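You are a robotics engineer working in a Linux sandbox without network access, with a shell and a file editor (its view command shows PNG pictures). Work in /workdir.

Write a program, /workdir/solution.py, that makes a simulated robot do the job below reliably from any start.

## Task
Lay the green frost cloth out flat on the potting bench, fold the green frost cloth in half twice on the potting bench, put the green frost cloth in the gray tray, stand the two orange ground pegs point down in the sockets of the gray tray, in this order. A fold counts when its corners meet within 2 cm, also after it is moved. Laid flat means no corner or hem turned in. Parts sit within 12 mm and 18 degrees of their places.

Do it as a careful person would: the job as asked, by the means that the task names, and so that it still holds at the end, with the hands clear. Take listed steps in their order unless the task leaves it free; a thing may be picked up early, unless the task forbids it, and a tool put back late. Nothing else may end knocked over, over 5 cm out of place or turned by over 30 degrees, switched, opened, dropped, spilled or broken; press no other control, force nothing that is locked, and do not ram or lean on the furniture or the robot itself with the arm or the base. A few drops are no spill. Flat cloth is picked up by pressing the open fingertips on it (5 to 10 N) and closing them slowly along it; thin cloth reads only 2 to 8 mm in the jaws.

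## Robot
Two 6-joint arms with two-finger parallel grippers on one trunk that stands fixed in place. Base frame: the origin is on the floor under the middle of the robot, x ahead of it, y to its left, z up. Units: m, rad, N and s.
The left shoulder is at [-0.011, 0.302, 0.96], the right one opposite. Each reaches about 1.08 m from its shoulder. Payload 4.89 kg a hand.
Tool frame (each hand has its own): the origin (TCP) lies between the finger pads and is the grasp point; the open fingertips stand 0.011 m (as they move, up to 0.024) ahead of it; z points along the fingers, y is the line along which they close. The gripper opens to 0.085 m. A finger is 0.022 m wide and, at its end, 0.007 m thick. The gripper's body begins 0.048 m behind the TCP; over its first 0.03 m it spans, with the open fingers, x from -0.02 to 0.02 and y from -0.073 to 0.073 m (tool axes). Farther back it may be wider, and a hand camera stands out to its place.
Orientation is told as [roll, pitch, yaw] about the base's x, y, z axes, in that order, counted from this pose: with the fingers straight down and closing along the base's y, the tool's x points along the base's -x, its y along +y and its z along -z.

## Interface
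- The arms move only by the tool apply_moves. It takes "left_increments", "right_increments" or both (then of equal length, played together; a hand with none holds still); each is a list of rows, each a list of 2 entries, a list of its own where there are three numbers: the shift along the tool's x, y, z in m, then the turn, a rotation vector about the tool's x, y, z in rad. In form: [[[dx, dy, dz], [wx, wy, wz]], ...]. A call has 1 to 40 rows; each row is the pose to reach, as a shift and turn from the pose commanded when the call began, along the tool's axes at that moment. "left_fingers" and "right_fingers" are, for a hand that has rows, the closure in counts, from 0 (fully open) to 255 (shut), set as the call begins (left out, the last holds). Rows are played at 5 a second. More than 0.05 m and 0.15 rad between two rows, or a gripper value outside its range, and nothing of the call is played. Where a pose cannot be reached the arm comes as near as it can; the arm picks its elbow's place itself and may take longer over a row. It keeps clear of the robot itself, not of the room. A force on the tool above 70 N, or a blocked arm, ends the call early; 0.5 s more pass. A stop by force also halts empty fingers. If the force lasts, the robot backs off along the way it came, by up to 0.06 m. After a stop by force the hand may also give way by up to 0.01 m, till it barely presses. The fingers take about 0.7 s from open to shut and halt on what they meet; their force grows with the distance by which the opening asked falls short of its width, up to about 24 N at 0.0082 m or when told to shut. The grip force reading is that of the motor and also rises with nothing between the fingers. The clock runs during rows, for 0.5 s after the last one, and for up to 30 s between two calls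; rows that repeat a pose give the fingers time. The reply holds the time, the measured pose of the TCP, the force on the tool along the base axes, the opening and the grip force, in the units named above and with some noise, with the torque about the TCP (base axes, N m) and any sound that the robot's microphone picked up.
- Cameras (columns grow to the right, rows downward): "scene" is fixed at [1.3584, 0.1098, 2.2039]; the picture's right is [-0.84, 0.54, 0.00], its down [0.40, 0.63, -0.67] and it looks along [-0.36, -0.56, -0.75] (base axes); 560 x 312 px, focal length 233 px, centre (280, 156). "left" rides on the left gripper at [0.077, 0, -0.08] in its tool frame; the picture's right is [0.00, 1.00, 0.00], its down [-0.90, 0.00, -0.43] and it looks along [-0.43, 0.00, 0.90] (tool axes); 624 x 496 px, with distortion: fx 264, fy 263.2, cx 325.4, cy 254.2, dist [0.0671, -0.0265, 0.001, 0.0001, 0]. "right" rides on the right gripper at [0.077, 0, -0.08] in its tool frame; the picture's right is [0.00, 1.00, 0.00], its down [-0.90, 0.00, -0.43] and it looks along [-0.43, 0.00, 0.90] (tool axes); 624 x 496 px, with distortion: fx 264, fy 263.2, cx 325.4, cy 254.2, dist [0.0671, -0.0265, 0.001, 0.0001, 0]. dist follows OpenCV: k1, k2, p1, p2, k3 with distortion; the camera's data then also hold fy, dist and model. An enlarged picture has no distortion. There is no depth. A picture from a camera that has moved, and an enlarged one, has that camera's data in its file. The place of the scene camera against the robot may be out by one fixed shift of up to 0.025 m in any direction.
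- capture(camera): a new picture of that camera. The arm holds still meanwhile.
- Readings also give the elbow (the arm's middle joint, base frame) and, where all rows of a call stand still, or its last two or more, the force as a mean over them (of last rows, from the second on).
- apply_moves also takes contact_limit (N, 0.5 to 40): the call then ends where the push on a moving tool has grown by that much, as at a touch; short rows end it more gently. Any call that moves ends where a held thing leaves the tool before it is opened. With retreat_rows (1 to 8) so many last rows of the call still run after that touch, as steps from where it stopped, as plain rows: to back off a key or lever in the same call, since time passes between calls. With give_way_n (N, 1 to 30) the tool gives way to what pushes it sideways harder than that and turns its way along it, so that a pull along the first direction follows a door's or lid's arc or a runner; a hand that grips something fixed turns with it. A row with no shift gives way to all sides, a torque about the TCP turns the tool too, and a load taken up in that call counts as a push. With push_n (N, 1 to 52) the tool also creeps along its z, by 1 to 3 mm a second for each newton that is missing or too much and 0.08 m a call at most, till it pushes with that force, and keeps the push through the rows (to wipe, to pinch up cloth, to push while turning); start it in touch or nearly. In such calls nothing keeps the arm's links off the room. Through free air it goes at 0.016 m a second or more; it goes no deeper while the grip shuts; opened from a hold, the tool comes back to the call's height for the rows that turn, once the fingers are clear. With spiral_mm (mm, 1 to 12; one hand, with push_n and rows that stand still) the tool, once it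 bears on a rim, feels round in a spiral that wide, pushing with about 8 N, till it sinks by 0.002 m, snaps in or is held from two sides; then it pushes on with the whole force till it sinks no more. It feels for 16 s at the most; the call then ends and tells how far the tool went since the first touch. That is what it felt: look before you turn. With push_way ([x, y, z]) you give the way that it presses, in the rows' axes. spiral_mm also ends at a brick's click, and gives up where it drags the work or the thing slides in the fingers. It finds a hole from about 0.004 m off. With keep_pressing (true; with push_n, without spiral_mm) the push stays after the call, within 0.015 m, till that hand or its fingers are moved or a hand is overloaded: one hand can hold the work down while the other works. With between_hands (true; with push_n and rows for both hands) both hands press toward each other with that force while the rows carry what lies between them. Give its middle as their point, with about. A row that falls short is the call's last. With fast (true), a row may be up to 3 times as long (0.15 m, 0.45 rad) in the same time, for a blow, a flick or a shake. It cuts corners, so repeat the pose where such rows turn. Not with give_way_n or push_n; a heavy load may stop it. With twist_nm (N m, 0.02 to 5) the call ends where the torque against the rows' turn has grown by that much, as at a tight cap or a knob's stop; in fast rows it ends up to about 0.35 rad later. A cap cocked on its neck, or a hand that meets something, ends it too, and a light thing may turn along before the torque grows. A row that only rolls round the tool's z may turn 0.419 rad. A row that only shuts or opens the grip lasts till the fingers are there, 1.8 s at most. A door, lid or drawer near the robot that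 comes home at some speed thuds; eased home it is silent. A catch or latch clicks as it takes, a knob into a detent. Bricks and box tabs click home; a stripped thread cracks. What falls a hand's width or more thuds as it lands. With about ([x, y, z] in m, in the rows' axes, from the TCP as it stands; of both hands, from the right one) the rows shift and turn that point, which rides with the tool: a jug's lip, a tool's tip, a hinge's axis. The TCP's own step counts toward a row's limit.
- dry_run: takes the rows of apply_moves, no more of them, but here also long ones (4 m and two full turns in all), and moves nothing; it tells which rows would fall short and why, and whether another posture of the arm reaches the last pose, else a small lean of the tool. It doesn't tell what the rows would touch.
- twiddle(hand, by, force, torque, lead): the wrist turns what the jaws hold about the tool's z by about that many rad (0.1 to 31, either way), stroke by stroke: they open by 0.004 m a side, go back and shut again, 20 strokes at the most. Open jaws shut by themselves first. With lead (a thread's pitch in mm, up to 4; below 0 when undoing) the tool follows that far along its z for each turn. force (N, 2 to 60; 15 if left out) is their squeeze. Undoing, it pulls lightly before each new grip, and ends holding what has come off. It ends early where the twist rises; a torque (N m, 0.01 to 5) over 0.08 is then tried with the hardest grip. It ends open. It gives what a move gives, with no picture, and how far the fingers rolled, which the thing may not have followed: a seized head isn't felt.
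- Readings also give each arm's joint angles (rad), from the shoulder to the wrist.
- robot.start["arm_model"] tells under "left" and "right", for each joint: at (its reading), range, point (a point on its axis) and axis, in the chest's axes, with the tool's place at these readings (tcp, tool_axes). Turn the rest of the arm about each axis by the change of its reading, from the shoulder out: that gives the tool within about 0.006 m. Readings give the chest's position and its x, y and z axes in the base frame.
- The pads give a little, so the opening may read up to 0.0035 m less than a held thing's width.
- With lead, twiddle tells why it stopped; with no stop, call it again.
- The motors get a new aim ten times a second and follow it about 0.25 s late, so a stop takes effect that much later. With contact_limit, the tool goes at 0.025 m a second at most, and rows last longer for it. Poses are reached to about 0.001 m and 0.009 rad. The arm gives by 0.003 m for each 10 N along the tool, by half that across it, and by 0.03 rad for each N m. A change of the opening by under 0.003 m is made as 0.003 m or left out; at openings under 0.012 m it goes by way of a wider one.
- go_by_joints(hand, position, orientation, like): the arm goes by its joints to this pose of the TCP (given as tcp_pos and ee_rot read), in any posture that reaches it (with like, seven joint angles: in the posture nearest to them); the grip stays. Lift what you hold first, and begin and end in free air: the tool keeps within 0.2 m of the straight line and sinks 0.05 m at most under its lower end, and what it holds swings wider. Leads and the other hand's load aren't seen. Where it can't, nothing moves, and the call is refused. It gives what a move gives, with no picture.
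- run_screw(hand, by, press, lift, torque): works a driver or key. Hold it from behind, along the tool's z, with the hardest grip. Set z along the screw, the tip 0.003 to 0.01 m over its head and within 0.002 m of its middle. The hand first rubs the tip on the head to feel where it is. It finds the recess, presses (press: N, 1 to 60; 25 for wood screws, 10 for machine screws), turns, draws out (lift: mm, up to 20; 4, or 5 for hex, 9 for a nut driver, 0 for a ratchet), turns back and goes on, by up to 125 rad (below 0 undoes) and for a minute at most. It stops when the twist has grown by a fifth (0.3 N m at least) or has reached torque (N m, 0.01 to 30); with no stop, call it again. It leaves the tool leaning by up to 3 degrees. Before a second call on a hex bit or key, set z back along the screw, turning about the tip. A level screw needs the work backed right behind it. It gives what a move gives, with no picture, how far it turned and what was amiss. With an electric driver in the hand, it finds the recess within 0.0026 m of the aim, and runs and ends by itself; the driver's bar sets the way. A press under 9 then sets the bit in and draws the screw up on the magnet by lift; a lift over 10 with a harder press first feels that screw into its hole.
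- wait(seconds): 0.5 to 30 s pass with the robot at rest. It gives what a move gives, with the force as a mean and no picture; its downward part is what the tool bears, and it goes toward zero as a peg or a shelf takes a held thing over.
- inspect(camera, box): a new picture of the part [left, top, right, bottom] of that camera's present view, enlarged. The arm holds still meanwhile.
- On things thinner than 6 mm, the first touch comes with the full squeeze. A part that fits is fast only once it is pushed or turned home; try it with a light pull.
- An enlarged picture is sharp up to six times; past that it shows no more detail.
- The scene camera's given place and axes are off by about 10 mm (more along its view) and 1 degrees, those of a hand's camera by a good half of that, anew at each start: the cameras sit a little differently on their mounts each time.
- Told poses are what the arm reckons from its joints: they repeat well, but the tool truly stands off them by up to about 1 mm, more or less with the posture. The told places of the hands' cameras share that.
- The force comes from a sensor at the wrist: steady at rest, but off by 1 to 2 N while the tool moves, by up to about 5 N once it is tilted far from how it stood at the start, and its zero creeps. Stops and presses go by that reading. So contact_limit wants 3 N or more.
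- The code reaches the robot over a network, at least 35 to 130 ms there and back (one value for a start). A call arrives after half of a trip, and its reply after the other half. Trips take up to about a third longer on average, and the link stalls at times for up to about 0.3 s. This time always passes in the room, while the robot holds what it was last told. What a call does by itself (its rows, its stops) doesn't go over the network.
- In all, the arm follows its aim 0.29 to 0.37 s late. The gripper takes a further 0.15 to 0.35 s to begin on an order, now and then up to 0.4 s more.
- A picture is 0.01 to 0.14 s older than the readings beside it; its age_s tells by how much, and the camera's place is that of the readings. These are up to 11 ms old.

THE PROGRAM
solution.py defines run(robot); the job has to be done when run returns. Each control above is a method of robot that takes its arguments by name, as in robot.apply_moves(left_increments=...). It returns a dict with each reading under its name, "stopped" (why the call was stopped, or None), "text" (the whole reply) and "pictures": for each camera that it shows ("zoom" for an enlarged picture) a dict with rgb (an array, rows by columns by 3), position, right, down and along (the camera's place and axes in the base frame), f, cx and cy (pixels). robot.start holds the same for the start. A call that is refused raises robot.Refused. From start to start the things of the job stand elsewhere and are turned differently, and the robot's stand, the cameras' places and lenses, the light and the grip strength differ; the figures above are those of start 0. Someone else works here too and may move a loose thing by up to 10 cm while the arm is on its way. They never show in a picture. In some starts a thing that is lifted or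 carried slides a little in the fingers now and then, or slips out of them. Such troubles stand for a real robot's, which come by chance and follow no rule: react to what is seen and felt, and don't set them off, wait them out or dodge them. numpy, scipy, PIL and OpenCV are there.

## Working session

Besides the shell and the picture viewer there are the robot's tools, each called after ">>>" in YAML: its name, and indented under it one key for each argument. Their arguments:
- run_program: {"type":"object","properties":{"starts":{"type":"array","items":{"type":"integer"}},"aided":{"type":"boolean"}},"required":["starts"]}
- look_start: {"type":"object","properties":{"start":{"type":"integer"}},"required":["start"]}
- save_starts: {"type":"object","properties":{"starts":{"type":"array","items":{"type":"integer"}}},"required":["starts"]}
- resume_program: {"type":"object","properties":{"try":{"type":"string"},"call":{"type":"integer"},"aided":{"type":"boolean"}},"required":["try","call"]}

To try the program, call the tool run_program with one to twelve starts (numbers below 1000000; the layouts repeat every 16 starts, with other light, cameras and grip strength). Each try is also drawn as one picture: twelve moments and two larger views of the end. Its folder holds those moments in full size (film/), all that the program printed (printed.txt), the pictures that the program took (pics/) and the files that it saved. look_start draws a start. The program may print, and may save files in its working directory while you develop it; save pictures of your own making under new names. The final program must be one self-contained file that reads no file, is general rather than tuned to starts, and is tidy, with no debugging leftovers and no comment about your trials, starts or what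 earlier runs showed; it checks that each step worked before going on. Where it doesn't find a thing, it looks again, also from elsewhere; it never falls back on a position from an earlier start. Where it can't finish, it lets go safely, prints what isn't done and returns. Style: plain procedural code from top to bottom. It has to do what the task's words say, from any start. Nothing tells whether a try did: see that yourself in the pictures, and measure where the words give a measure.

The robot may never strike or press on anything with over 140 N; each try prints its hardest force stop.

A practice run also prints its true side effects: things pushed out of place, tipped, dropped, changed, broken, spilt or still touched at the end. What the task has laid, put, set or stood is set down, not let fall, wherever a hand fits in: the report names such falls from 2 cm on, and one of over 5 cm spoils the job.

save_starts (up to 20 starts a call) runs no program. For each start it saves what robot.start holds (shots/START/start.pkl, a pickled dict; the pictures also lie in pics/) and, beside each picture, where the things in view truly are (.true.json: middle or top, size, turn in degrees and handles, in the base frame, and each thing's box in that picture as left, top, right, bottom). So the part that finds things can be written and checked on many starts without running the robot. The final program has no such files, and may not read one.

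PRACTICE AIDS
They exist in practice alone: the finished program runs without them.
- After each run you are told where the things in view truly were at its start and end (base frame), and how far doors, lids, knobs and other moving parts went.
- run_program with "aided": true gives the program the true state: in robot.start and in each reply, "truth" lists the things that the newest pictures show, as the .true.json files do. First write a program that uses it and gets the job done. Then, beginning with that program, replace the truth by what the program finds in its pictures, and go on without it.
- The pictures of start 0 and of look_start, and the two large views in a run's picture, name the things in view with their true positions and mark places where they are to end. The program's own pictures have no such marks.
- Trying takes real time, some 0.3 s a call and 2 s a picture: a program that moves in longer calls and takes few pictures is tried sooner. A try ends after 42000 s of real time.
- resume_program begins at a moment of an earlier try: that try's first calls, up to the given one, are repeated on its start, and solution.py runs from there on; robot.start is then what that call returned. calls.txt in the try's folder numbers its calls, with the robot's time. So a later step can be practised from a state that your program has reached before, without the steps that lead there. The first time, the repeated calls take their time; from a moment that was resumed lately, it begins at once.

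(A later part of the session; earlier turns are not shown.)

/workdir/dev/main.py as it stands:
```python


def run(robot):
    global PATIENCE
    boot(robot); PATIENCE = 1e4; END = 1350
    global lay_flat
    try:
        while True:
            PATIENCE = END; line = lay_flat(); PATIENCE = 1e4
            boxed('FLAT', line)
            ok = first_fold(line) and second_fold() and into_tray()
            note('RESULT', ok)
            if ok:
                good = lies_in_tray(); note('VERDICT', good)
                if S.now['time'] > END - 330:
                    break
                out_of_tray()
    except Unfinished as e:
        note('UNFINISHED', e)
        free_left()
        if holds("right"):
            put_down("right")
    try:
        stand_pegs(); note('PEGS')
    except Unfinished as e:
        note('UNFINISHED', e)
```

```bash
cd /workdir; wc dev/core.py dev/flat.py dev/fold.py dev/pegs.py dev/final.py dev/main.py dev/mock*.py; cat dev/mock.py
```

```text
  678  4108 32146 dev/core.py
  467  2949 22666 dev/flat.py
  298  1925 14562 dev/fold.py
  195  1227  9722 dev/pegs.py
   26    82   808 dev/final.py
   26    70   743 dev/main.py
   98  1012  7487 dev/mock.py
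   17   167  1264 dev/mock2.py
   16   171  1471 dev/mock3.py
   24   147  1282 dev/mock4.py
 1845 11858 92151 total
import sys, inspect, time
exec(open('/workdir/dev/kin.py').read().split("def skeleton")[0])
for f in 'flat fold pegs'.split(): exec(open('/workdir/dev/%s.py' % f).read())
scene2 = shown = scene = pairs = spread_of = keep = lambda *a, **k: None
look = lambda *a: None
near = inhand = lambda h: ''
D = SimpleNamespace(truth=None, f=[])
G = SimpleNamespace(poly=None, pose={}, spans=[], bad={}, polys=[])
def setnow():
    for h in HANDS:
        p, a = G.pose[h]
        S.now[h+'_tcp_pos'] = S.origin + S.axes @ p; S.now[h+'_ee_rot'] = Rotation.from_matrix(S.axes @ a @ DOWN).as_euler('xyz')
def flag(kind, v):
    st = [f.function for f in inspect.stack(0)[2:8] if f.function not in ('move', 'act', 'check', 'carry', '<module>', 'flag', 'rise', 'grip')][:2]
    k = (kind, '<'.join(st))
    if v > 0 and v > G.bad.get(k, (0,))[0]: G.bad[k] = (round(float(v), 3), [G.pose[h][0].round(2).tolist() for h in HANDS])
def check():
    sk = {h: skeleton(h, *G.pose[h]) for h in HANDS}
    flag('arms', 0.18 - cdist(*sk.values()).min())
    for h in HANDS:
        p, a = G.pose[h]; flag('strain ' + h, strain(h, p, a)[0] - 0.003)
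        b = arm_span(h, p, a)[1]; side = np.array([*along(b+np.pi/2), 0]); ax = unit(np.cross(a[:, 2], side))
        flag('j5 ' + h, abs(a[:, 2] @ side) - 0.97)
        j6 = np.arctan2(a[:, 1] @ ax, a[:, 1] @ np.cross(ax, a[:, 2]))
        flag('j6 ' + h, abs(j6) - 2.95)
        body = np.vstack([sk[h][20:70], [p - t*a[:, 2] for t in (0.05, 0.1, 0.15)], p + a @ [0.077, 0, -0.08]])
        flag('bottle ' + h, 0.1 - cdist(body, [[0.056, -0.785, z] for z in (0.05, 0.1, 0.15, 0.19)]).min())
        flag('spout ' + h, 0.08 - cdist(body, [[0.23, -0.76, 0.26], [0.3, -0.7, 0.2]]).min())
        w = S.now[h + '_opening']
        hull = np.array([p + a @ [x, y, z] for z, rx, ry in ((-0.048, 0.02, 0.032 + w / 2), (-0.078, 0.025, 0.032 + w / 2), (-0.11, 0.035, 0.045), (-0.15, 0.04, 0.04)) for x in (-rx, rx) for y in (-ry, 0, ry)] + [p + a @ [0.1, y, -0.08] for y in (-0.025, 0.025)])
        flag('tray ' + h, np.minimum(np.minimum(0.15 - np.abs(hull[:, 0]), 0.13 - np.abs(hull[:, 1])), 0.07 - hull[:, 2]).max())
        flag('pegs ' + h, np.minimum(np.minimum(0.03 - np.abs(hull[:, 0] + 0.227), 0.125 - np.abs(hull[:, 1])), 0.045 - hull[:, 2]).max())
        flag('low ' + h, 0.034 - body[body[:, 0] > S.brink - 0.04, 2].min(initial=1))
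        w = S.now[h + '_opening']; kn = [p + a @ [x, s * (0.032 + w / 2), z] for x in (-0.02, 0.02) for s in (1, -1) for z in (-0.048, -0.078)]
        for nm, pts, r in (('beam ', body, 0.05), ('beamk ', np.array(kn), 0.0)):
            B = S.origin + pts @ S.axes.T; flag(nm + h, np.minimum(0.18 + r - B[:, 0], 0.8 + r - B[:, 2])[np.abs(B[:, 1]) < 0.55 + r].max(initial=0))
        flag('knuckle ' + h, max(min(k[0] - S.brink, 0.015 - k[2]) for k in kn))
def act(name, **args):
    S.now['stopped'] = None; S.now['text'] = ''
    if name == 'apply_moves':
        start = dict(G.pose); hs = [h for h in HANDS if h+'_increments' in args]; n = len(args[hs[0]+'_increments'])
        for h in hs:
            if h+'_fingers' in args: S.now[h+'_opening'] = max(0.006 if D.__dict__.get("thick") else 0.002, 0.0853*(1-args[h+'_fingers']/255))
        for i in range(n):
            for h in hs:
                d, w = args[h+'_increments'][i]; p, a = start[h]; new = p + a @ d, a @ Rotation.from_rotvec(w).as_matrix()
                k = 3 if args.get('fast') else 1; assert np.linalg.norm(new[0]-G.pose[h][0]) < 0.0501*k and Rotation.from_matrix(G.pose[h][1].T @ new[1]).magnitude() < 0.1501*k
                G.pose[h] = new
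            check(); S.now['time'] += 0.2
            T = {h: G.pose[h][0] + TIP*G.pose[h][1][:, 2] for h in HANDS}
            if 'contact_limit' in args and ((T[hs[0]][2] < 0 and T[hs[0]][0] > S.brink + 0.002) or (len(hs) == 2 and np.linalg.norm(T['left']-T['right']) > G.spans[0])):
                S.now['stopped'] = 'touch'
                if len(hs) == 2: G.spans.pop(0)
                break
        S.now['time'] += 0.7; setnow()
    return S.now
def zoom(hand, middle, half, height=0.002, cell=0.001, lowest=0):
    ticks = np.arange(-half, half, cell); x, y = np.meshgrid(middle[0]+ticks, middle[1]+ticks)
    rgb = np.full((*x.shape, 3), 180, np.uint8); c = np.array(middle[:2]) - half
    if G.polys and half > 0.3: G.poly = G.polys.pop(0)
    if half == 0.16 and G.pulls: G.pulls -= 1; cv2.fillPoly(rgb, [((np.array(rect(-0.3, -0.15, -0.22, -0.3))-c)/cell).round().astype(np.int32)], (60, 120, 70))
    cv2.fillPoly(rgb, [((np.array(G.poly)-c)/cell).round().astype(np.int32)], (60, 120, 70))
    return SimpleNamespace(rgb=rgb, shown=np.ones(x.shape, bool), corner=c, cell=cell, x=x, y=y)
def rect(x0, x1, y0, y1): return [(x0, y0), (x0, y1), (x1, y1), (x1, y0)]
finger_loads = lambda *a: (4.5, 4.5)
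def find_tray():
    move(left=[eye_pose("left", (-0.2, 0, 0.32), 0.0, 0.0)], fingers=0); return SimpleNamespace(middle=np.zeros(2), yaw=0.0)
def begin(n):
    layout(n); G.bad = {}; S.brink = -0.28
    S.now = {'time': 0, **{h+k: v for h in HANDS for k, v in (('_opening', 0.085), ('_force', [0, 0, 4]), ('_ft_torque', [0, 0, 0]))}}
    G.pose = {h: reaching(h, np.array(parked(h))) for h in HANDS}; setnow()
    S.aim = {h: np.array(parked(h)) for h in HANDS}
    S.mount = {h: (np.array([0.077, 0, -0.08]), np.array([[0, 1, 0], [-0.9, 0, -0.43], [-0.43, 0, 0.9]]).T) for h in HANDS}
    S.lens = {h: dict(f=264, cx=325, cy=254, dist=[0.0671, -0.0265, 0.001, 0.0001, 0]) for h in HANDS}; S.fix = {h: np.zeros(6) for h in HANDS}
def report(n, *a):
    print(n, 't %.0f' % S.now['time'], *a)
    for k, v in G.bad.items(): print('    ', *k, *v)
if __name__ == '__main__':
  for n in map(int, sys.argv[1:]):
    begin(n); r = []; D.thick = 0
    G.poly = rect(-0.2, -0.05, -0.3, -0.55); r.append(pick_corner('right', corners_of(overview())[0]))
    G.poly = [(-0.235, -0.25), (-0.19, -0.35), (-0.1, -0.35), (-0.12, -0.23)]; G.pulls = 4; r.append(take_tail())
    S.turn = {h: np.pi/2 for h in HANDS}; G.spans = [0.55, 0.34]
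    G.polys = [[(-0.264, -0.21), (-0.264, -0.73), (-0.06, -0.39)]]; spread(PLUMB, 0.6); clear_hands()
    G.poly = rect(-0.22, 0.1, -0.21, -0.58); r.append(take_hem(near_hem(overview()))); sl = 0.0
    xt = min(farthest('left', SIDE-0.02, LONG, 1.6), farthest('right', SIDE, 0.0, 0.2) + 0.045, 0.1) - 0.045; r.append(round(xt, 2))
    G.spans = [0.355, 0.435]; G.polys = [rect(-0.264, xt, -0.21, -0.58)]; spread(sl, 0.4); r.append(dict(S.turn)); clear_hands()
    G.poly = rect(-0.22, 0.1, -0.19, -0.64); take_hem(near_hem(overview())); G.spans = [0.435]; spread(sl, 0.48); clear_hands()
    e = min(FAR, farthest("left", SIDE, 0.01, 0.65))
    G.poly = rect(-0.264, min(e, 0.09), -0.19, -0.64); r.append(tidy_up(overview(), []))
    G.poly = [(-0.264, -0.19), (-0.264, -0.64), (0.1, -0.64), (0.09, -0.19)]; r.append(tidy_up(overview(), []))
    for p, i in (((0.125, -0.205), (-1, -1)), ((0.125, -0.63), (-1, 1)), ((-0.22, -0.205), (1, -1)), ((-0.22, -0.63), (1, 1))):
        c = SimpleNamespace(place=np.array(p), inward=unit(i)); r.append(bool(usable(c)) and turn_out(c))
    G.poly = rect(-0.23, 0.144, -0.19, -0.643); line = overview(); r.append(lies_flat(line)); G.spans = [0.435]; first_fold(line)
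    D.thick = 1; G.poly = rect(-0.22, -0.035, -0.19, -0.643); second_fold(overview())
    G.poly = rect(-0.22, -0.035, -0.24, -0.47); into_tray(overview())
    park('right'); move(left=[(-0.2, -0.2, 0.3, 0, 0, 0)], fingers=255); clear_hands()
    report(n, r)
```

>>> save_starts:
  starts: [0]

```text
shots/0: start.pkl, pics/000_scene.true.json, pics/000_right.true.json, pics/000_left.true.json
```

```bash
cd /workdir; cat dev/flat.py
```

```text
def corners_within(view, line):
    """The outline's corners, but for those that the view's own border makes."""
    inside = cv2.erode(view.shown.astype(np.uint8), np.ones((21, 21)), borderValue=0)
    return [c for c in (corners_of(line) if line is not None else [])
            if inside[tuple(np.clip((c.place - view.corner) / view.cell, 0, len(inside) - 1).astype(int)[::-1])]]


def blunt_corner(line, inward):
    """The outline's outermost point against a direction, taken for a corner that is turned in."""
    return SimpleNamespace(place=line[np.argmin(line @ inward)], inward=unit(inward), merit=-4.0)


def closer_look(hand, corner, yaw, tilt):
    """A corner as it shows from close above it, or None."""
    above = (*(np.array([*corner.place, 0.0]) - 0.125 * attitude(yaw, tilt)[:, 2]), yaw, tilt, 0.0)
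    move(**{hand: [lift(hand, 0.12), above]}, step=SWIFT, fingers=0, settle=1)
    view = zoom(hand, corner.place, 0.07, cell=0.0005)
    line = outline_of(view, green_of(view))
    shown('close', view, line)
    if line is None or np.linalg.norm(line - corner.place, axis=1).min() > 0.03:
        return None
    alike = [c for c in corners_within(view, line) if np.linalg.norm(c.place - corner.place) < 0.035 and c.inward @ corner.inward > 0.7]
    blunt = blunt_corner(line[np.linalg.norm(line - corner.place, axis=1) < 0.035], corner.inward)
    return max(alike + [blunt], key=lambda c: c.merit)


def pick_corner(hand, corner, yaw_near=None, depth=0.016):
    """Look at a corner from close by and pinch it. A thin grip may hold the mere tip, so it is taken anew once."""
    raised = False
    for _ in range(4):
        hold = hold_at(hand, corner.place, corner.inward, depth, yaw_near)
        corner = hold and closer_look(hand, corner, hold.yaw, hold.tilt)
        hold = corner and hold_at(hand, corner.place, corner.inward, depth, yaw_near)
        if not hold:
            note('   no stance', hand, corner and corner.place)
            return False
        opening = pinch(hand, hold)
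        if opening > (0.00135 if raised else 0.00175):
            return True
        raised = opening > 0.0008
        depth = 0.015 if raised else min(depth + 0.005, 0.026)
        grip([hand], counts(0.04))
    return False


def slide(hand, start, shift, closing=RIGHTWARD, level=0.0):
    """Press the shut fingertips on something that lies about so high and draw it along.

    Near its base an arm would jam on an outward stroke, so there the fingers trail.
    """
    stance = pinch_attitude(hand, [start + shift, start], closing, level=level)
    if not stance:
        return
    outward = start - S.shoulder[hand][:2]
    trail = np.interp(np.linalg.norm(outward), (0.48, 0.66), (0.7, 0.0)) * (unit(outward) @ unit(shift) > 0.3)
    angles = leaning(*stance, 0.0, trail * unit(outward))
    way = [lift(hand, 0.14)] + [standing(start, level + z, 0.0, *angles) for z in (0.08, 0.015)]
    move(**{hand: way}, fingers=255, settle=1)
    zero, parts = load_on(hand), 1 + int(np.linalg.norm(shift) / 0.02) * (radius(hand) < 0.5); D.f = []
    touch(hand, standing(start, -0.004, 0.0, *angles))
    for part in range(parts):
        press(hand, zero, load_on(hand) - zero if part else 0.0)
        if not move(**{hand: [(*(S.aim[hand][:2] + shift / parts),)]}, step=0.01, limit=25):
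            break
    note('   slide', start.round(3), shift.round(3), np.round(angles, 1), S.now[hand + '_force'], *D.f)
    move(**{hand: [lift(hand, 0.12)]})


def turn_out(corner):
    """Stroke outward with one slanting fingertip just above the cloth, which lays a turned-in or raised corner down."""
    x, y = corner.place
    if x < EDGE + 0.012 or y > -0.165 or x > 0.155 and y > -0.24:
        return
    hand = min(HANDS, key=lambda h: abs(np.linalg.norm(corner.place - S.shoulder[h][:2]) - 0.65))
    park(other(hand))
    stance = pinch_attitude(hand, [corner.place + run * corner.inward for run in (0.035, -0.035)], corner.inward)
    if not stance:
        return
    roll = -0.45 * np.sign(along(stance[0] + np.pi / 2) @ corner.inward)

    def stroke(run, height):
        return standing(corner.place + run * corner.inward, height, 0.03, *stance, roll)

    if not all(within_reach(hand, stroke(run, 0.0)) for run in (0.04, -0.035)):
        return
    move(**{hand: [lift(hand, 0.1), stroke(0.04, 0.07), stroke(0.04, 0.012)]}, fingers=counts(0.03))
    touch(hand, stroke(0.04, -0.004))
    level = S.aim[hand][2] - stroke(0.04, 0.0)[2] + 0.002
    move(**{hand: [stroke(0.04, level), stroke(-0.033, level), stroke(-0.035, 0.03), stroke(-0.02, 0.08)]}, step=0.012)
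    note('   turn out', corner.place.round(3), hand, round(level, 4))


def let_go(*hands, opening=0.06):
    grip(hands, counts(opening), rows=3)
    move(**{h: [(None, None, S.aim[h][2] + 0.1)] for h in hands})


# ------------------------------------------------- the cloth in both hands

def together(pose_of, way):
    """Both hands' ways through some stations, the right wrist giving way outward where the arms would meet."""
    def giving(pose, give):
        tips = np.array(pose[:3]) + TIP * attitude(*pose[3:])[:, 2]
        return tips_at(tips[:2], tips[2], *leaning(*pose[3:], give * unit(tips[:2] - S.shoulder["right"][:2])))

    stations = [max(({"left": pose_of("left", *station), "right": giving(pose_of("right", *station), give)}
                     for give in (0.0, 0.2, 0.4, 0.6, 0.8)), key=lambda poses: min(clearance(poses), 0.18)) for station in way]
    return {h: [poses[h] for poses in stations] for h in HANDS}


def by_hem(left, across, span, way):
    """Ways for the hands that hold a hem from its left end on, through (distance ahead, height, the cloth's slope)."""
    ahead = np.array([-across[1], across[0]])

    def pose_of(hand, run, height, slope):
        side, square, flat = -1 if hand == "left" else 1, round(np.cos(S.turn[hand])), np.cos(slope) ** 2
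        spot = left + run * ahead + (span / 2 + side * (span / 2 - 0.01 * flat)) * across
        yaw = heading(across) + S.turn[hand] + side * abs(square) * np.arctan(np.cos(slope))
        tilt = -side * square * np.arcsin(np.sin(slope) / np.sqrt(2))
        roll = -0.35 * np.cos(yaw) if hand == "left" and not square else 0.0
        swing = side * across * APART[hand] * flat * (span < 0.2)
        if hand == "left" and S.slant:
            swing = -S.slant * flat * unit(across + np.sign(np.cos(slope)) * ahead)
        return tips_at(spot, height, *leaning(yaw, tilt, roll, swing))

    return together(pose_of, way)


def carry(span, way, **options):
    """Lead the held hem, square to the bench, through (x, height, the cloth's slope)."""
    return move(**by_hem(np.array([0.0, SIDE - 0.02 * (span < 0.378)]), RIGHTWARD, span, way), **options)


def both_hold():
    return all(holds(h) for h in HANDS)


def hang(slope, longest):
    """Lift the cloth in both hands, turn it square to the bench and draw it taut; tells the hands' distance or None."""
    left, right = (tips_of(h)[:2] for h in HANDS)
    span, top = np.linalg.norm(right - left) - 0.03, [(-0.17, LONG + 0.02, PLUMB)]
    height = max(0.07, min(tips_of(h)[2] for h in HANDS))
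    move(**by_hem(left, unit(right - left), span, [(0.0, height, (3 * slope + PLUMB) / 4)]), step=0.04)
    if both_hold() and carry(span, top):
        carry(longest, top, step=0.003 if slope else 0.0012, limit=3)
        span = np.linalg.norm(tips_of("left") - tips_of("right")) - 0.003
        note('span %.3f' % span, [(S.now[h + '_opening'], near(h), round(np.degrees(S.aim[h][3]))) for h in HANDS], S.now['right_force']); scene('hang', 0.25, 0.42)
        return span if both_hold() else None
    return None


def lay_away(span):
    """Lay the cloth that hangs by a long hem on the bench, away from the robot, touching down at a shallow angle."""
    start, end, low = EDGE + 0.01, min(0.05, farthest("left", SIDE - 0.02, 0.01, 0.5)), 0.09
    runs = np.linspace(0, end - start, 9)
    falls = np.interp(runs, (0, 0.05, 0.12, 0.205, 0.305), (0.008, 0.026, 0.053, 0.118, 0.224))
    heights = np.maximum(low, SHORT - falls)
    bends = np.minimum(2.4 * runs, np.interp(heights, (0.07, 0.15, 0.26), (1.0, 0.6, 0.33)))
    if carry(span, [(start, SHORT + 0.02, PLUMB)], settle=4):
        carry(span, [*zip(start + runs, heights, PLUMB + bends), (end, low, 2.95)], step=0.025, settle=1)


# ------------------------------------------------------------- laying flat

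def usable(corner):
    x, y = corner.place
    return EDGE + 0.012 < x < 0.22 and -0.76 < y < -0.165 and hold_at("right", corner.place, corner.inward, 0.04)


def comb(span):
    """Let the cloth down before the bench and draw it over the edge, which strokes its lower hem straight."""
    end = min(FAR - 0.02, farthest("left", SIDE, 0.03, 0.65))
    carry(span, [(EDGE - 0.045, SHORT + 0.03, PLUMB)], settle=4)
    carry(span, [(EDGE - 0.045, min(0.3, end - EDGE - 0.05), PLUMB), (end - 0.08, 0.08, 2.5), (end, 0.022, 2.95)], step=0.025, settle=1)


def trailing_tips():
    """The corners of the cloth that trails from the left hand, first those that may end a long hem from there."""
    line, held = overview(), tips_of("left")[:2]
    tips = [c for c in corners_of(line) if c.inward[0] < -0.3 and c.merit > -4]
    farthest_out = blunt_corner(line, [-1.0, 0.0])
    tips += [farthest_out] * all(np.linalg.norm(c.place - farthest_out.place) > 0.03 for c in tips)
    tips = [c for c in tips if c.place[0] > EDGE + 0.07 and usable(c)]
    note('tips', [(c.place.round(3), round(np.linalg.norm(c.place - held), 3), round(c.merit, 1)) for c in tips])
    return sorted(tips, key=lambda c: 14 * abs(np.linalg.norm(c.place - held) - 0.4) - np.clip(c.merit, -3.0, -0.7))[:2]


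def next_corner(span):
    """Lay the cloth down toward the robot and move the right hand on to one of the corners that trail."""
    start = min(farthest("left", SIDE - 0.02, 0.29, 1.6), farthest("right", SIDE, 0.0, 0.2) + 0.045, 0.01)
    carry(span, [(start, 0.315, PLUMB)], settle=4)
    carry(span, [(start - 0.045, 0.255, 1.45), (start - 0.15, 0.2, 1.15), (-0.235, 0.05, 0.6)], step=0.025)
    if not both_hold():
        return False
    let_go("right")
    move(left=[(-0.27, -0.185)])
    S.turn = {"left": max(S.turn["left"] - np.pi, -1.25), "right": 0.0}
    tips = trailing_tips() if holds("left") else []
    for tip in tips:
        if pick_corner("right", tip, -1.0):
            if S.now["right_opening"] < 0.0025 or tip is tips[-1]:
                return True
            let_go("right")
    return False


def long_side(span):
    """Draw the cloth that hangs by a short hem over the edge, and move the right hand on to the left trailing corner."""
    end = min(0.06, farthest("left", SIDE - 0.02, 0.3, 1.0))
    height = np.interp(end, (-0.06, 0.06), (0.36, 0.26))
    carry(span, [(EDGE - 0.045, LONG + 0.03, PLUMB)], settle=4)
    carry(span, [(EDGE - 0.045, 0.27, PLUMB), (end - 0.06, 0.2, 2.2), (end, height, 2.0), (end, height - 0.07, 1.8)], step=0.025)
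    if not both_hold():
        return False
    let_go("right")
    move(left=[(None, SIDE + 0.05, height - 0.08)])
    corner = end_of(overview(), [1.0, -1.0])
    note('side', corner.place.round(3), round(corner.merit, 1))
    if not (holds("left") and usable(corner) and pick_corner("right", corner, -2.0)):
        return False
    move(right=[(None, None, 0.06), (-0.19, -0.45, height - 0.08, -1.5, 0.0, 0.0)])
    S.turn = {"left": min(S.turn["left"] + np.pi, 1.9), "right": 0.0}
    return True


def spread(slope, longest):
    """With two corners in the hands, go on to a long hem; True if the cloth was laid out by one."""
    span, fresh = hang(slope, longest), slope != PLUMB
    for count in range(3):
        if span and (span > LONG or count == 0 and not fresh):
            span, fresh = next_corner(span) and hang(np.pi, 0.58), False
        elif span and 0.28 < span < 0.378:
            span, fresh = long_side(span) and hang(1.0, 0.58), False
    if not span or not 0.378 < span < LONG:
        return False
    if fresh and span > 0.39:
        comb(span)
    else:
        lay_away(span)
    scene('away', 0.05, 0.36)
    if not both_hold():
        return False
    let_go(*HANDS, opening=0.07)
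    return True


def watch_edge():
    """The outline and corners of what lies on the bench by its front edge, as the left hand sees them."""
    view = zoom("left", (-0.16, -0.28), 0.16)
    line = outline_of(view, green_of(view) * (view.x > EDGE + 0.003))
    shown('tail', view)
    return line, [] if line is None else corners_within(view, line) + [blunt_corner(line, DRAG)]


def take_tail():
    """Draw the cloth that hangs from the right hand over the bench's edge, and take its last corner in the left."""
    crossing, aside = np.array([EDGE, -0.235]), along(-0.9)
    for height in (0.38, 0.27):
        park("left")
        move(right=[(*lift("right", 0.32), None, 0, 0), (-0.2, -0.3, 0.62, 0.9), (*(crossing - 0.05 * DRAG),)], settle=4)
        move(right=[(None, None, height), (*(crossing + (height - 0.04) * DRAG), 0.24)], step=0.03)
        if not holds("right"):
            return False
        move(left=[eye_pose("left", (-0.25, -0.1, 0.3), 0.0, 0.0)], step=SWIFT, fingers=0, settle=1)
        for _ in range(6):
            line = watch_edge()[0]
            if line is None or line[:, 0].min() > EDGE + 0.025:
                break
            pull = 0.022 if line[:, 0].min() > EDGE + 0.006 else 0.045
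            move(right=[(*(S.aim["right"][:3] + pull * np.array([*DRAG, 0.3])),)], step=0.02, settle=1)
        reach, height = min(np.linalg.norm(S.aim["right"][:2] - crossing), 0.46), S.aim["right"][2] - 0.05
        for more in (0.0, 0.06):
            move(right=[(*(crossing + (reach + more) * aside), height, 0.65)])
            tail = min(watch_edge()[1], key=lambda c: c.place @ DRAG - 0.012 * max(c.merit, -3), default=None)
            note('tail', tail and (tail.place.round(3), round(tail.merit, 1)), near('right'))
            if not holds("right"):
                return False
            if tail and tail.place[0] > EDGE + 0.012 and -0.41 < tail.place[1] < -0.165:
                if pick_corner("left", tail, 0.8):
                    return True
                break
    move(right=[(None, None, 0.06)])
    let_go("right")
    return False


def make_room(corner):
    """Lean the right hand about its fingertips if its arm would bar the left one from a corner."""
    if clearance({"left": (*corner.place, 0.12, 0.8, 0.3, 0.0)}) < 0.21:
        move(right=[tips_at(tips_of("right")[:2], 0.02, S.aim["right"][3], -0.55)])


def take_hem(hem):
    """Take the near hem's left and right corner in the two hands, or else nothing."""
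    left, right = hem
    way = heading(right.place - left.place)
    if not pick_corner("right", right, way + np.pi / 4):
        return False
    make_room(left)
    if not pick_corner("left", left, 0.8):
        let_go("right")
        return False
    S.turn = {"left": np.pi * round((S.aim["left"][3] - way + np.pi / 4) / np.pi), "right": 0.0}
    return True


def box_of(line):
    """The outline's near left, far left, far right and near right corners."""
    return np.array([line[np.argmax(line @ way)] for way in ([-1, 1], [1, 1], [1, -1], [-1, -1])])


def area_of(line):
    return cross(line, np.roll(line, -1, 0)).sum() / 2


def four_corners(line):
    """Where the outline's four sides would meet, in the order of its box, and how far the cloth keeps from there."""
    corners = []
    for outward in ([-1, 1], [1, 1], [1, -1], [-1, -1]):
        onward = np.roll(line, -np.argmax(line @ outward), 0)
        (p, a), (q, b) = ((side[35:65].mean(0), unit((side[65:95] - side[35:65]).mean(0))) for side in (onward, onward[::-1]))
        tip = p + a * cross(q - p, b) / cross(a, b) if abs(a @ b) < 0.3 else onward[0] + 0.03 * unit(outward)
        gaps = np.linalg.norm(line - tip, axis=1)
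        corners.append(SimpleNamespace(tip=tip, gap=gaps.min(), place=line[gaps.argmin()], inward=-unit(outward)))
    return corners


def tidy_up(line, done):
    """If the cloth lies open by a long hem, turn out a corner, draw it on from the edge or stretch a side; True if so."""
    box, corners, share = box_of(line), four_corners(line), area_of(line) / SHORT / LONG
    far, lags = box[1:3], FAR - box[1:3, 0]
    if not (LONG - 0.06 < far[0, 1] - far[1, 1] < LONG + 0.02 and area_of(line) > -0.85 * area_of(box)):
        return False
    overhangs = line[:, 0].min() < EDGE + 0.014
    ears = [c for c in corners if c.gap > 0.011 and not times_in(done["ears"], c.place) and usable(c)]
    lack, end, start = max((length - np.linalg.norm(corners[a].tip - corners[b].tip), a, b)
                           for a, b, length in ((3, 0, LONG), (2, 1, LONG), (1, 0, SHORT), (2, 3, SHORT)))
    cramped = np.linalg.norm(corners[end].place - S.shoulder["right"][:2]) < 0.42
    if ears and (overhangs or share > 0.92) and len(done["ears"]) < 5:
        done["ears"].append(ears[0].place)
        turn_out(ears[0])
    elif overhangs and lags.max() > 0.004 and len(done["pulls"]) < 8:
        side = lags.argmax()
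        spot = line[np.argmin(np.linalg.norm(line - far[side] - 0.18 * (far[1 - side] - far[side]), axis=1))] - [0.03, 0.0]
        run = min(lags[side], np.ptp(lags) + 0.05, 0.09)
        aside = np.clip(SIDE + 0.005 - LONG / 2 - far[:, 1].mean(), -0.02, 0.02) + (-0.1 if side else 0.1) * run
        done["pulls"].append(spot)
        slide("right", spot, np.array([run, aside]))
    elif not (overhangs or cramped) and share > 0.88 and 0.012 < lack < 0.07 and len(done["stretches"]) < 2:
        done["stretches"].append(corners[end].place)
        slide("right", corners[end].place + 0.04 * corners[end].inward, lack * unit(corners[end].tip - corners[start].tip))
    else:
        return False
    return True


def end_of(line, inward):
    """The outline's outermost corner against a direction, be it a sound one or not."""
    blunt = blunt_corner(line, inward)
    alike = [c for c in corners_of(line) if np.linalg.norm(c.place - blunt.place) < 0.025 and c.inward @ blunt.inward > 0.8]
    return max([blunt] + alike, key=lambda c: c.merit)


def near_hem(line):
    """The two ends of the outline's near side; None if they make no hem."""
    ends = [end_of(line, [1.0, -1.0]), end_of(line, [1.0, 1.0])]
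    hem = ends[1].place - ends[0].place
    return ends if 0.27 < -hem[1] < LONG + 0.02 and abs(hem[0]) < 0.15 else None


def draw_off_board(hem):
    """If a hem's left corner lies on the board, draw the hem to the right by its other corner."""
    left, right = hem
    if left.place[1] < -0.168 or not usable(right):
        return False
    slide("right", right.place + 0.035 * right.inward, (left.place[1] + 0.21) * RIGHTWARD)
    return True


def dent_of(line):
    """How far the outline strays from four straight sides."""
    box = np.array([c.tip for c in four_corners(line)])
    return np.abs([cross(line - a, unit(b - a)) for a, b in zip(box, np.roll(box, 1, 0))]).min(0).max()


def lies_flat(line):
    box = box_of(line)
    return (area_of(line) > 0.965 * SHORT * LONG and max(c.gap for c in four_corners(line)) <= 0.011 and dent_of(line) < 0.016
            and np.linalg.norm(box[0] - box[3]) > LONG - 0.03 and box[0, 1] > -0.3 and line[:, 0].min() > S.brink + 0.005)


def lies_folded(line):
    return area_of(line) < 0.58 * SHORT * LONG and len(line) > 600 and dent_of(line) < 0.02 and max(c.gap for c in four_corners(line)) < 0.025


def take_any(line, tried):
    """Take the likeliest corner in the right hand, or else any part of the cloth's edge; of folds, the top layer."""
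    corner = max(filter(usable, corners_of(line)), key=lambda c: c.merit - 3 * times_in(tried, c.place), default=None)
    sound = corner and times_in(tried, corner.place) < 2
    if not sound:
        sides = np.roll(line, -8, 0) - np.roll(line, 8, 0)
        edge = [SimpleNamespace(place=p, inward=along(heading(side) + np.pi / 2)) for p, side in zip(line[::20], sides[::20])]
        edge.sort(key=lambda e: times_in(tried, e.place) - np.linalg.norm(e.place - line.mean(0)))
        corner = next(filter(usable, edge), None)
    if corner is None:
        out_of_tray()
        return
    tried.append(corner.place)
    if sound and not lies_folded(line):
        pick_corner("right", corner)
        return
    hold = hold_at("right", corner.place + 0.02 * corner.inward * bool(sound), corner.inward, 0.035)
    if hold:
        pinch("right", hold, roll=0.0)


def times_in(tried, place):
    return sum(np.linalg.norm(place - earlier) < 0.015 for earlier in tried)


def put_down(hand):
    """Lay what a hand holds on the free part of the bench."""
    park(other(hand))
    y = next((y for y in (-0.33, -0.28) if clearance({hand: (-0.17, y, 0.56, 0, 0, 0)}) > 0.19), -0.24)
    move(**{hand: [(*lift(hand, 0.3), None, 0, 0), (-0.17, y, 0.56, 0.0)]}, settle=2)
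    move(**{hand: [(None, None, 0.25), (min(0.0, farthest(hand, y, 0.0, 0.5)), y, 0.05)]}, step=0.035)
    let_go(hand)


def free_left():
    """Put down what the left hand holds, unless the right holds it too, and get that hand out of the way."""
    S.slant = 0.0
    if both_hold():
        let_go("left")
    elif holds("left"):
        put_down("left")
    park("left")


def lay_flat():
    """Open the cloth till it lies flat with a long hem toward the robot; tells its outline."""
    tried, done, laid, passes = [], defaultdict(list), False, 0
    while S.now["time"] < PATIENCE:
        free_left()
        if not holds("right"):
            line = overview()
            note('area %.2f' % (area_of(line) / SHORT / LONG), *(['gaps', [round(c.gap * 1000) for c in four_corners(line)], 'dent %.0f' % (dent_of(line) * 1000), 'T', D.truth and D.truth['lies_open']] if area_of(line) > 0.8 * SHORT * LONG else []))
            if lies_flat(line):
                return line
            if tidy_up(line, done):
                continue
            share = area_of(line) / SHORT / LONG
            hem = near_hem(line) if (share > 0.3 if laid else share > 0.55 and not lies_folded(line)) else None
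            done, passes = defaultdict(list), passes + 1
            if hem and passes < 6 and draw_off_board(hem):
                continue
            if hem and passes < 6 and all(map(usable, hem)):
                laid = not take_hem(hem) or spread(0.0, np.linalg.norm(hem[0].place - hem[1].place) + 0.04)
                continue
            take_any(line, tried)
        laid, passes = False, 0
        if holds("right") and take_tail():
            S.turn = {h: np.pi / 2 for h in HANDS}
            laid = spread(PLUMB, 0.6)
    raise Unfinished("the cloth does not lie flat")
```

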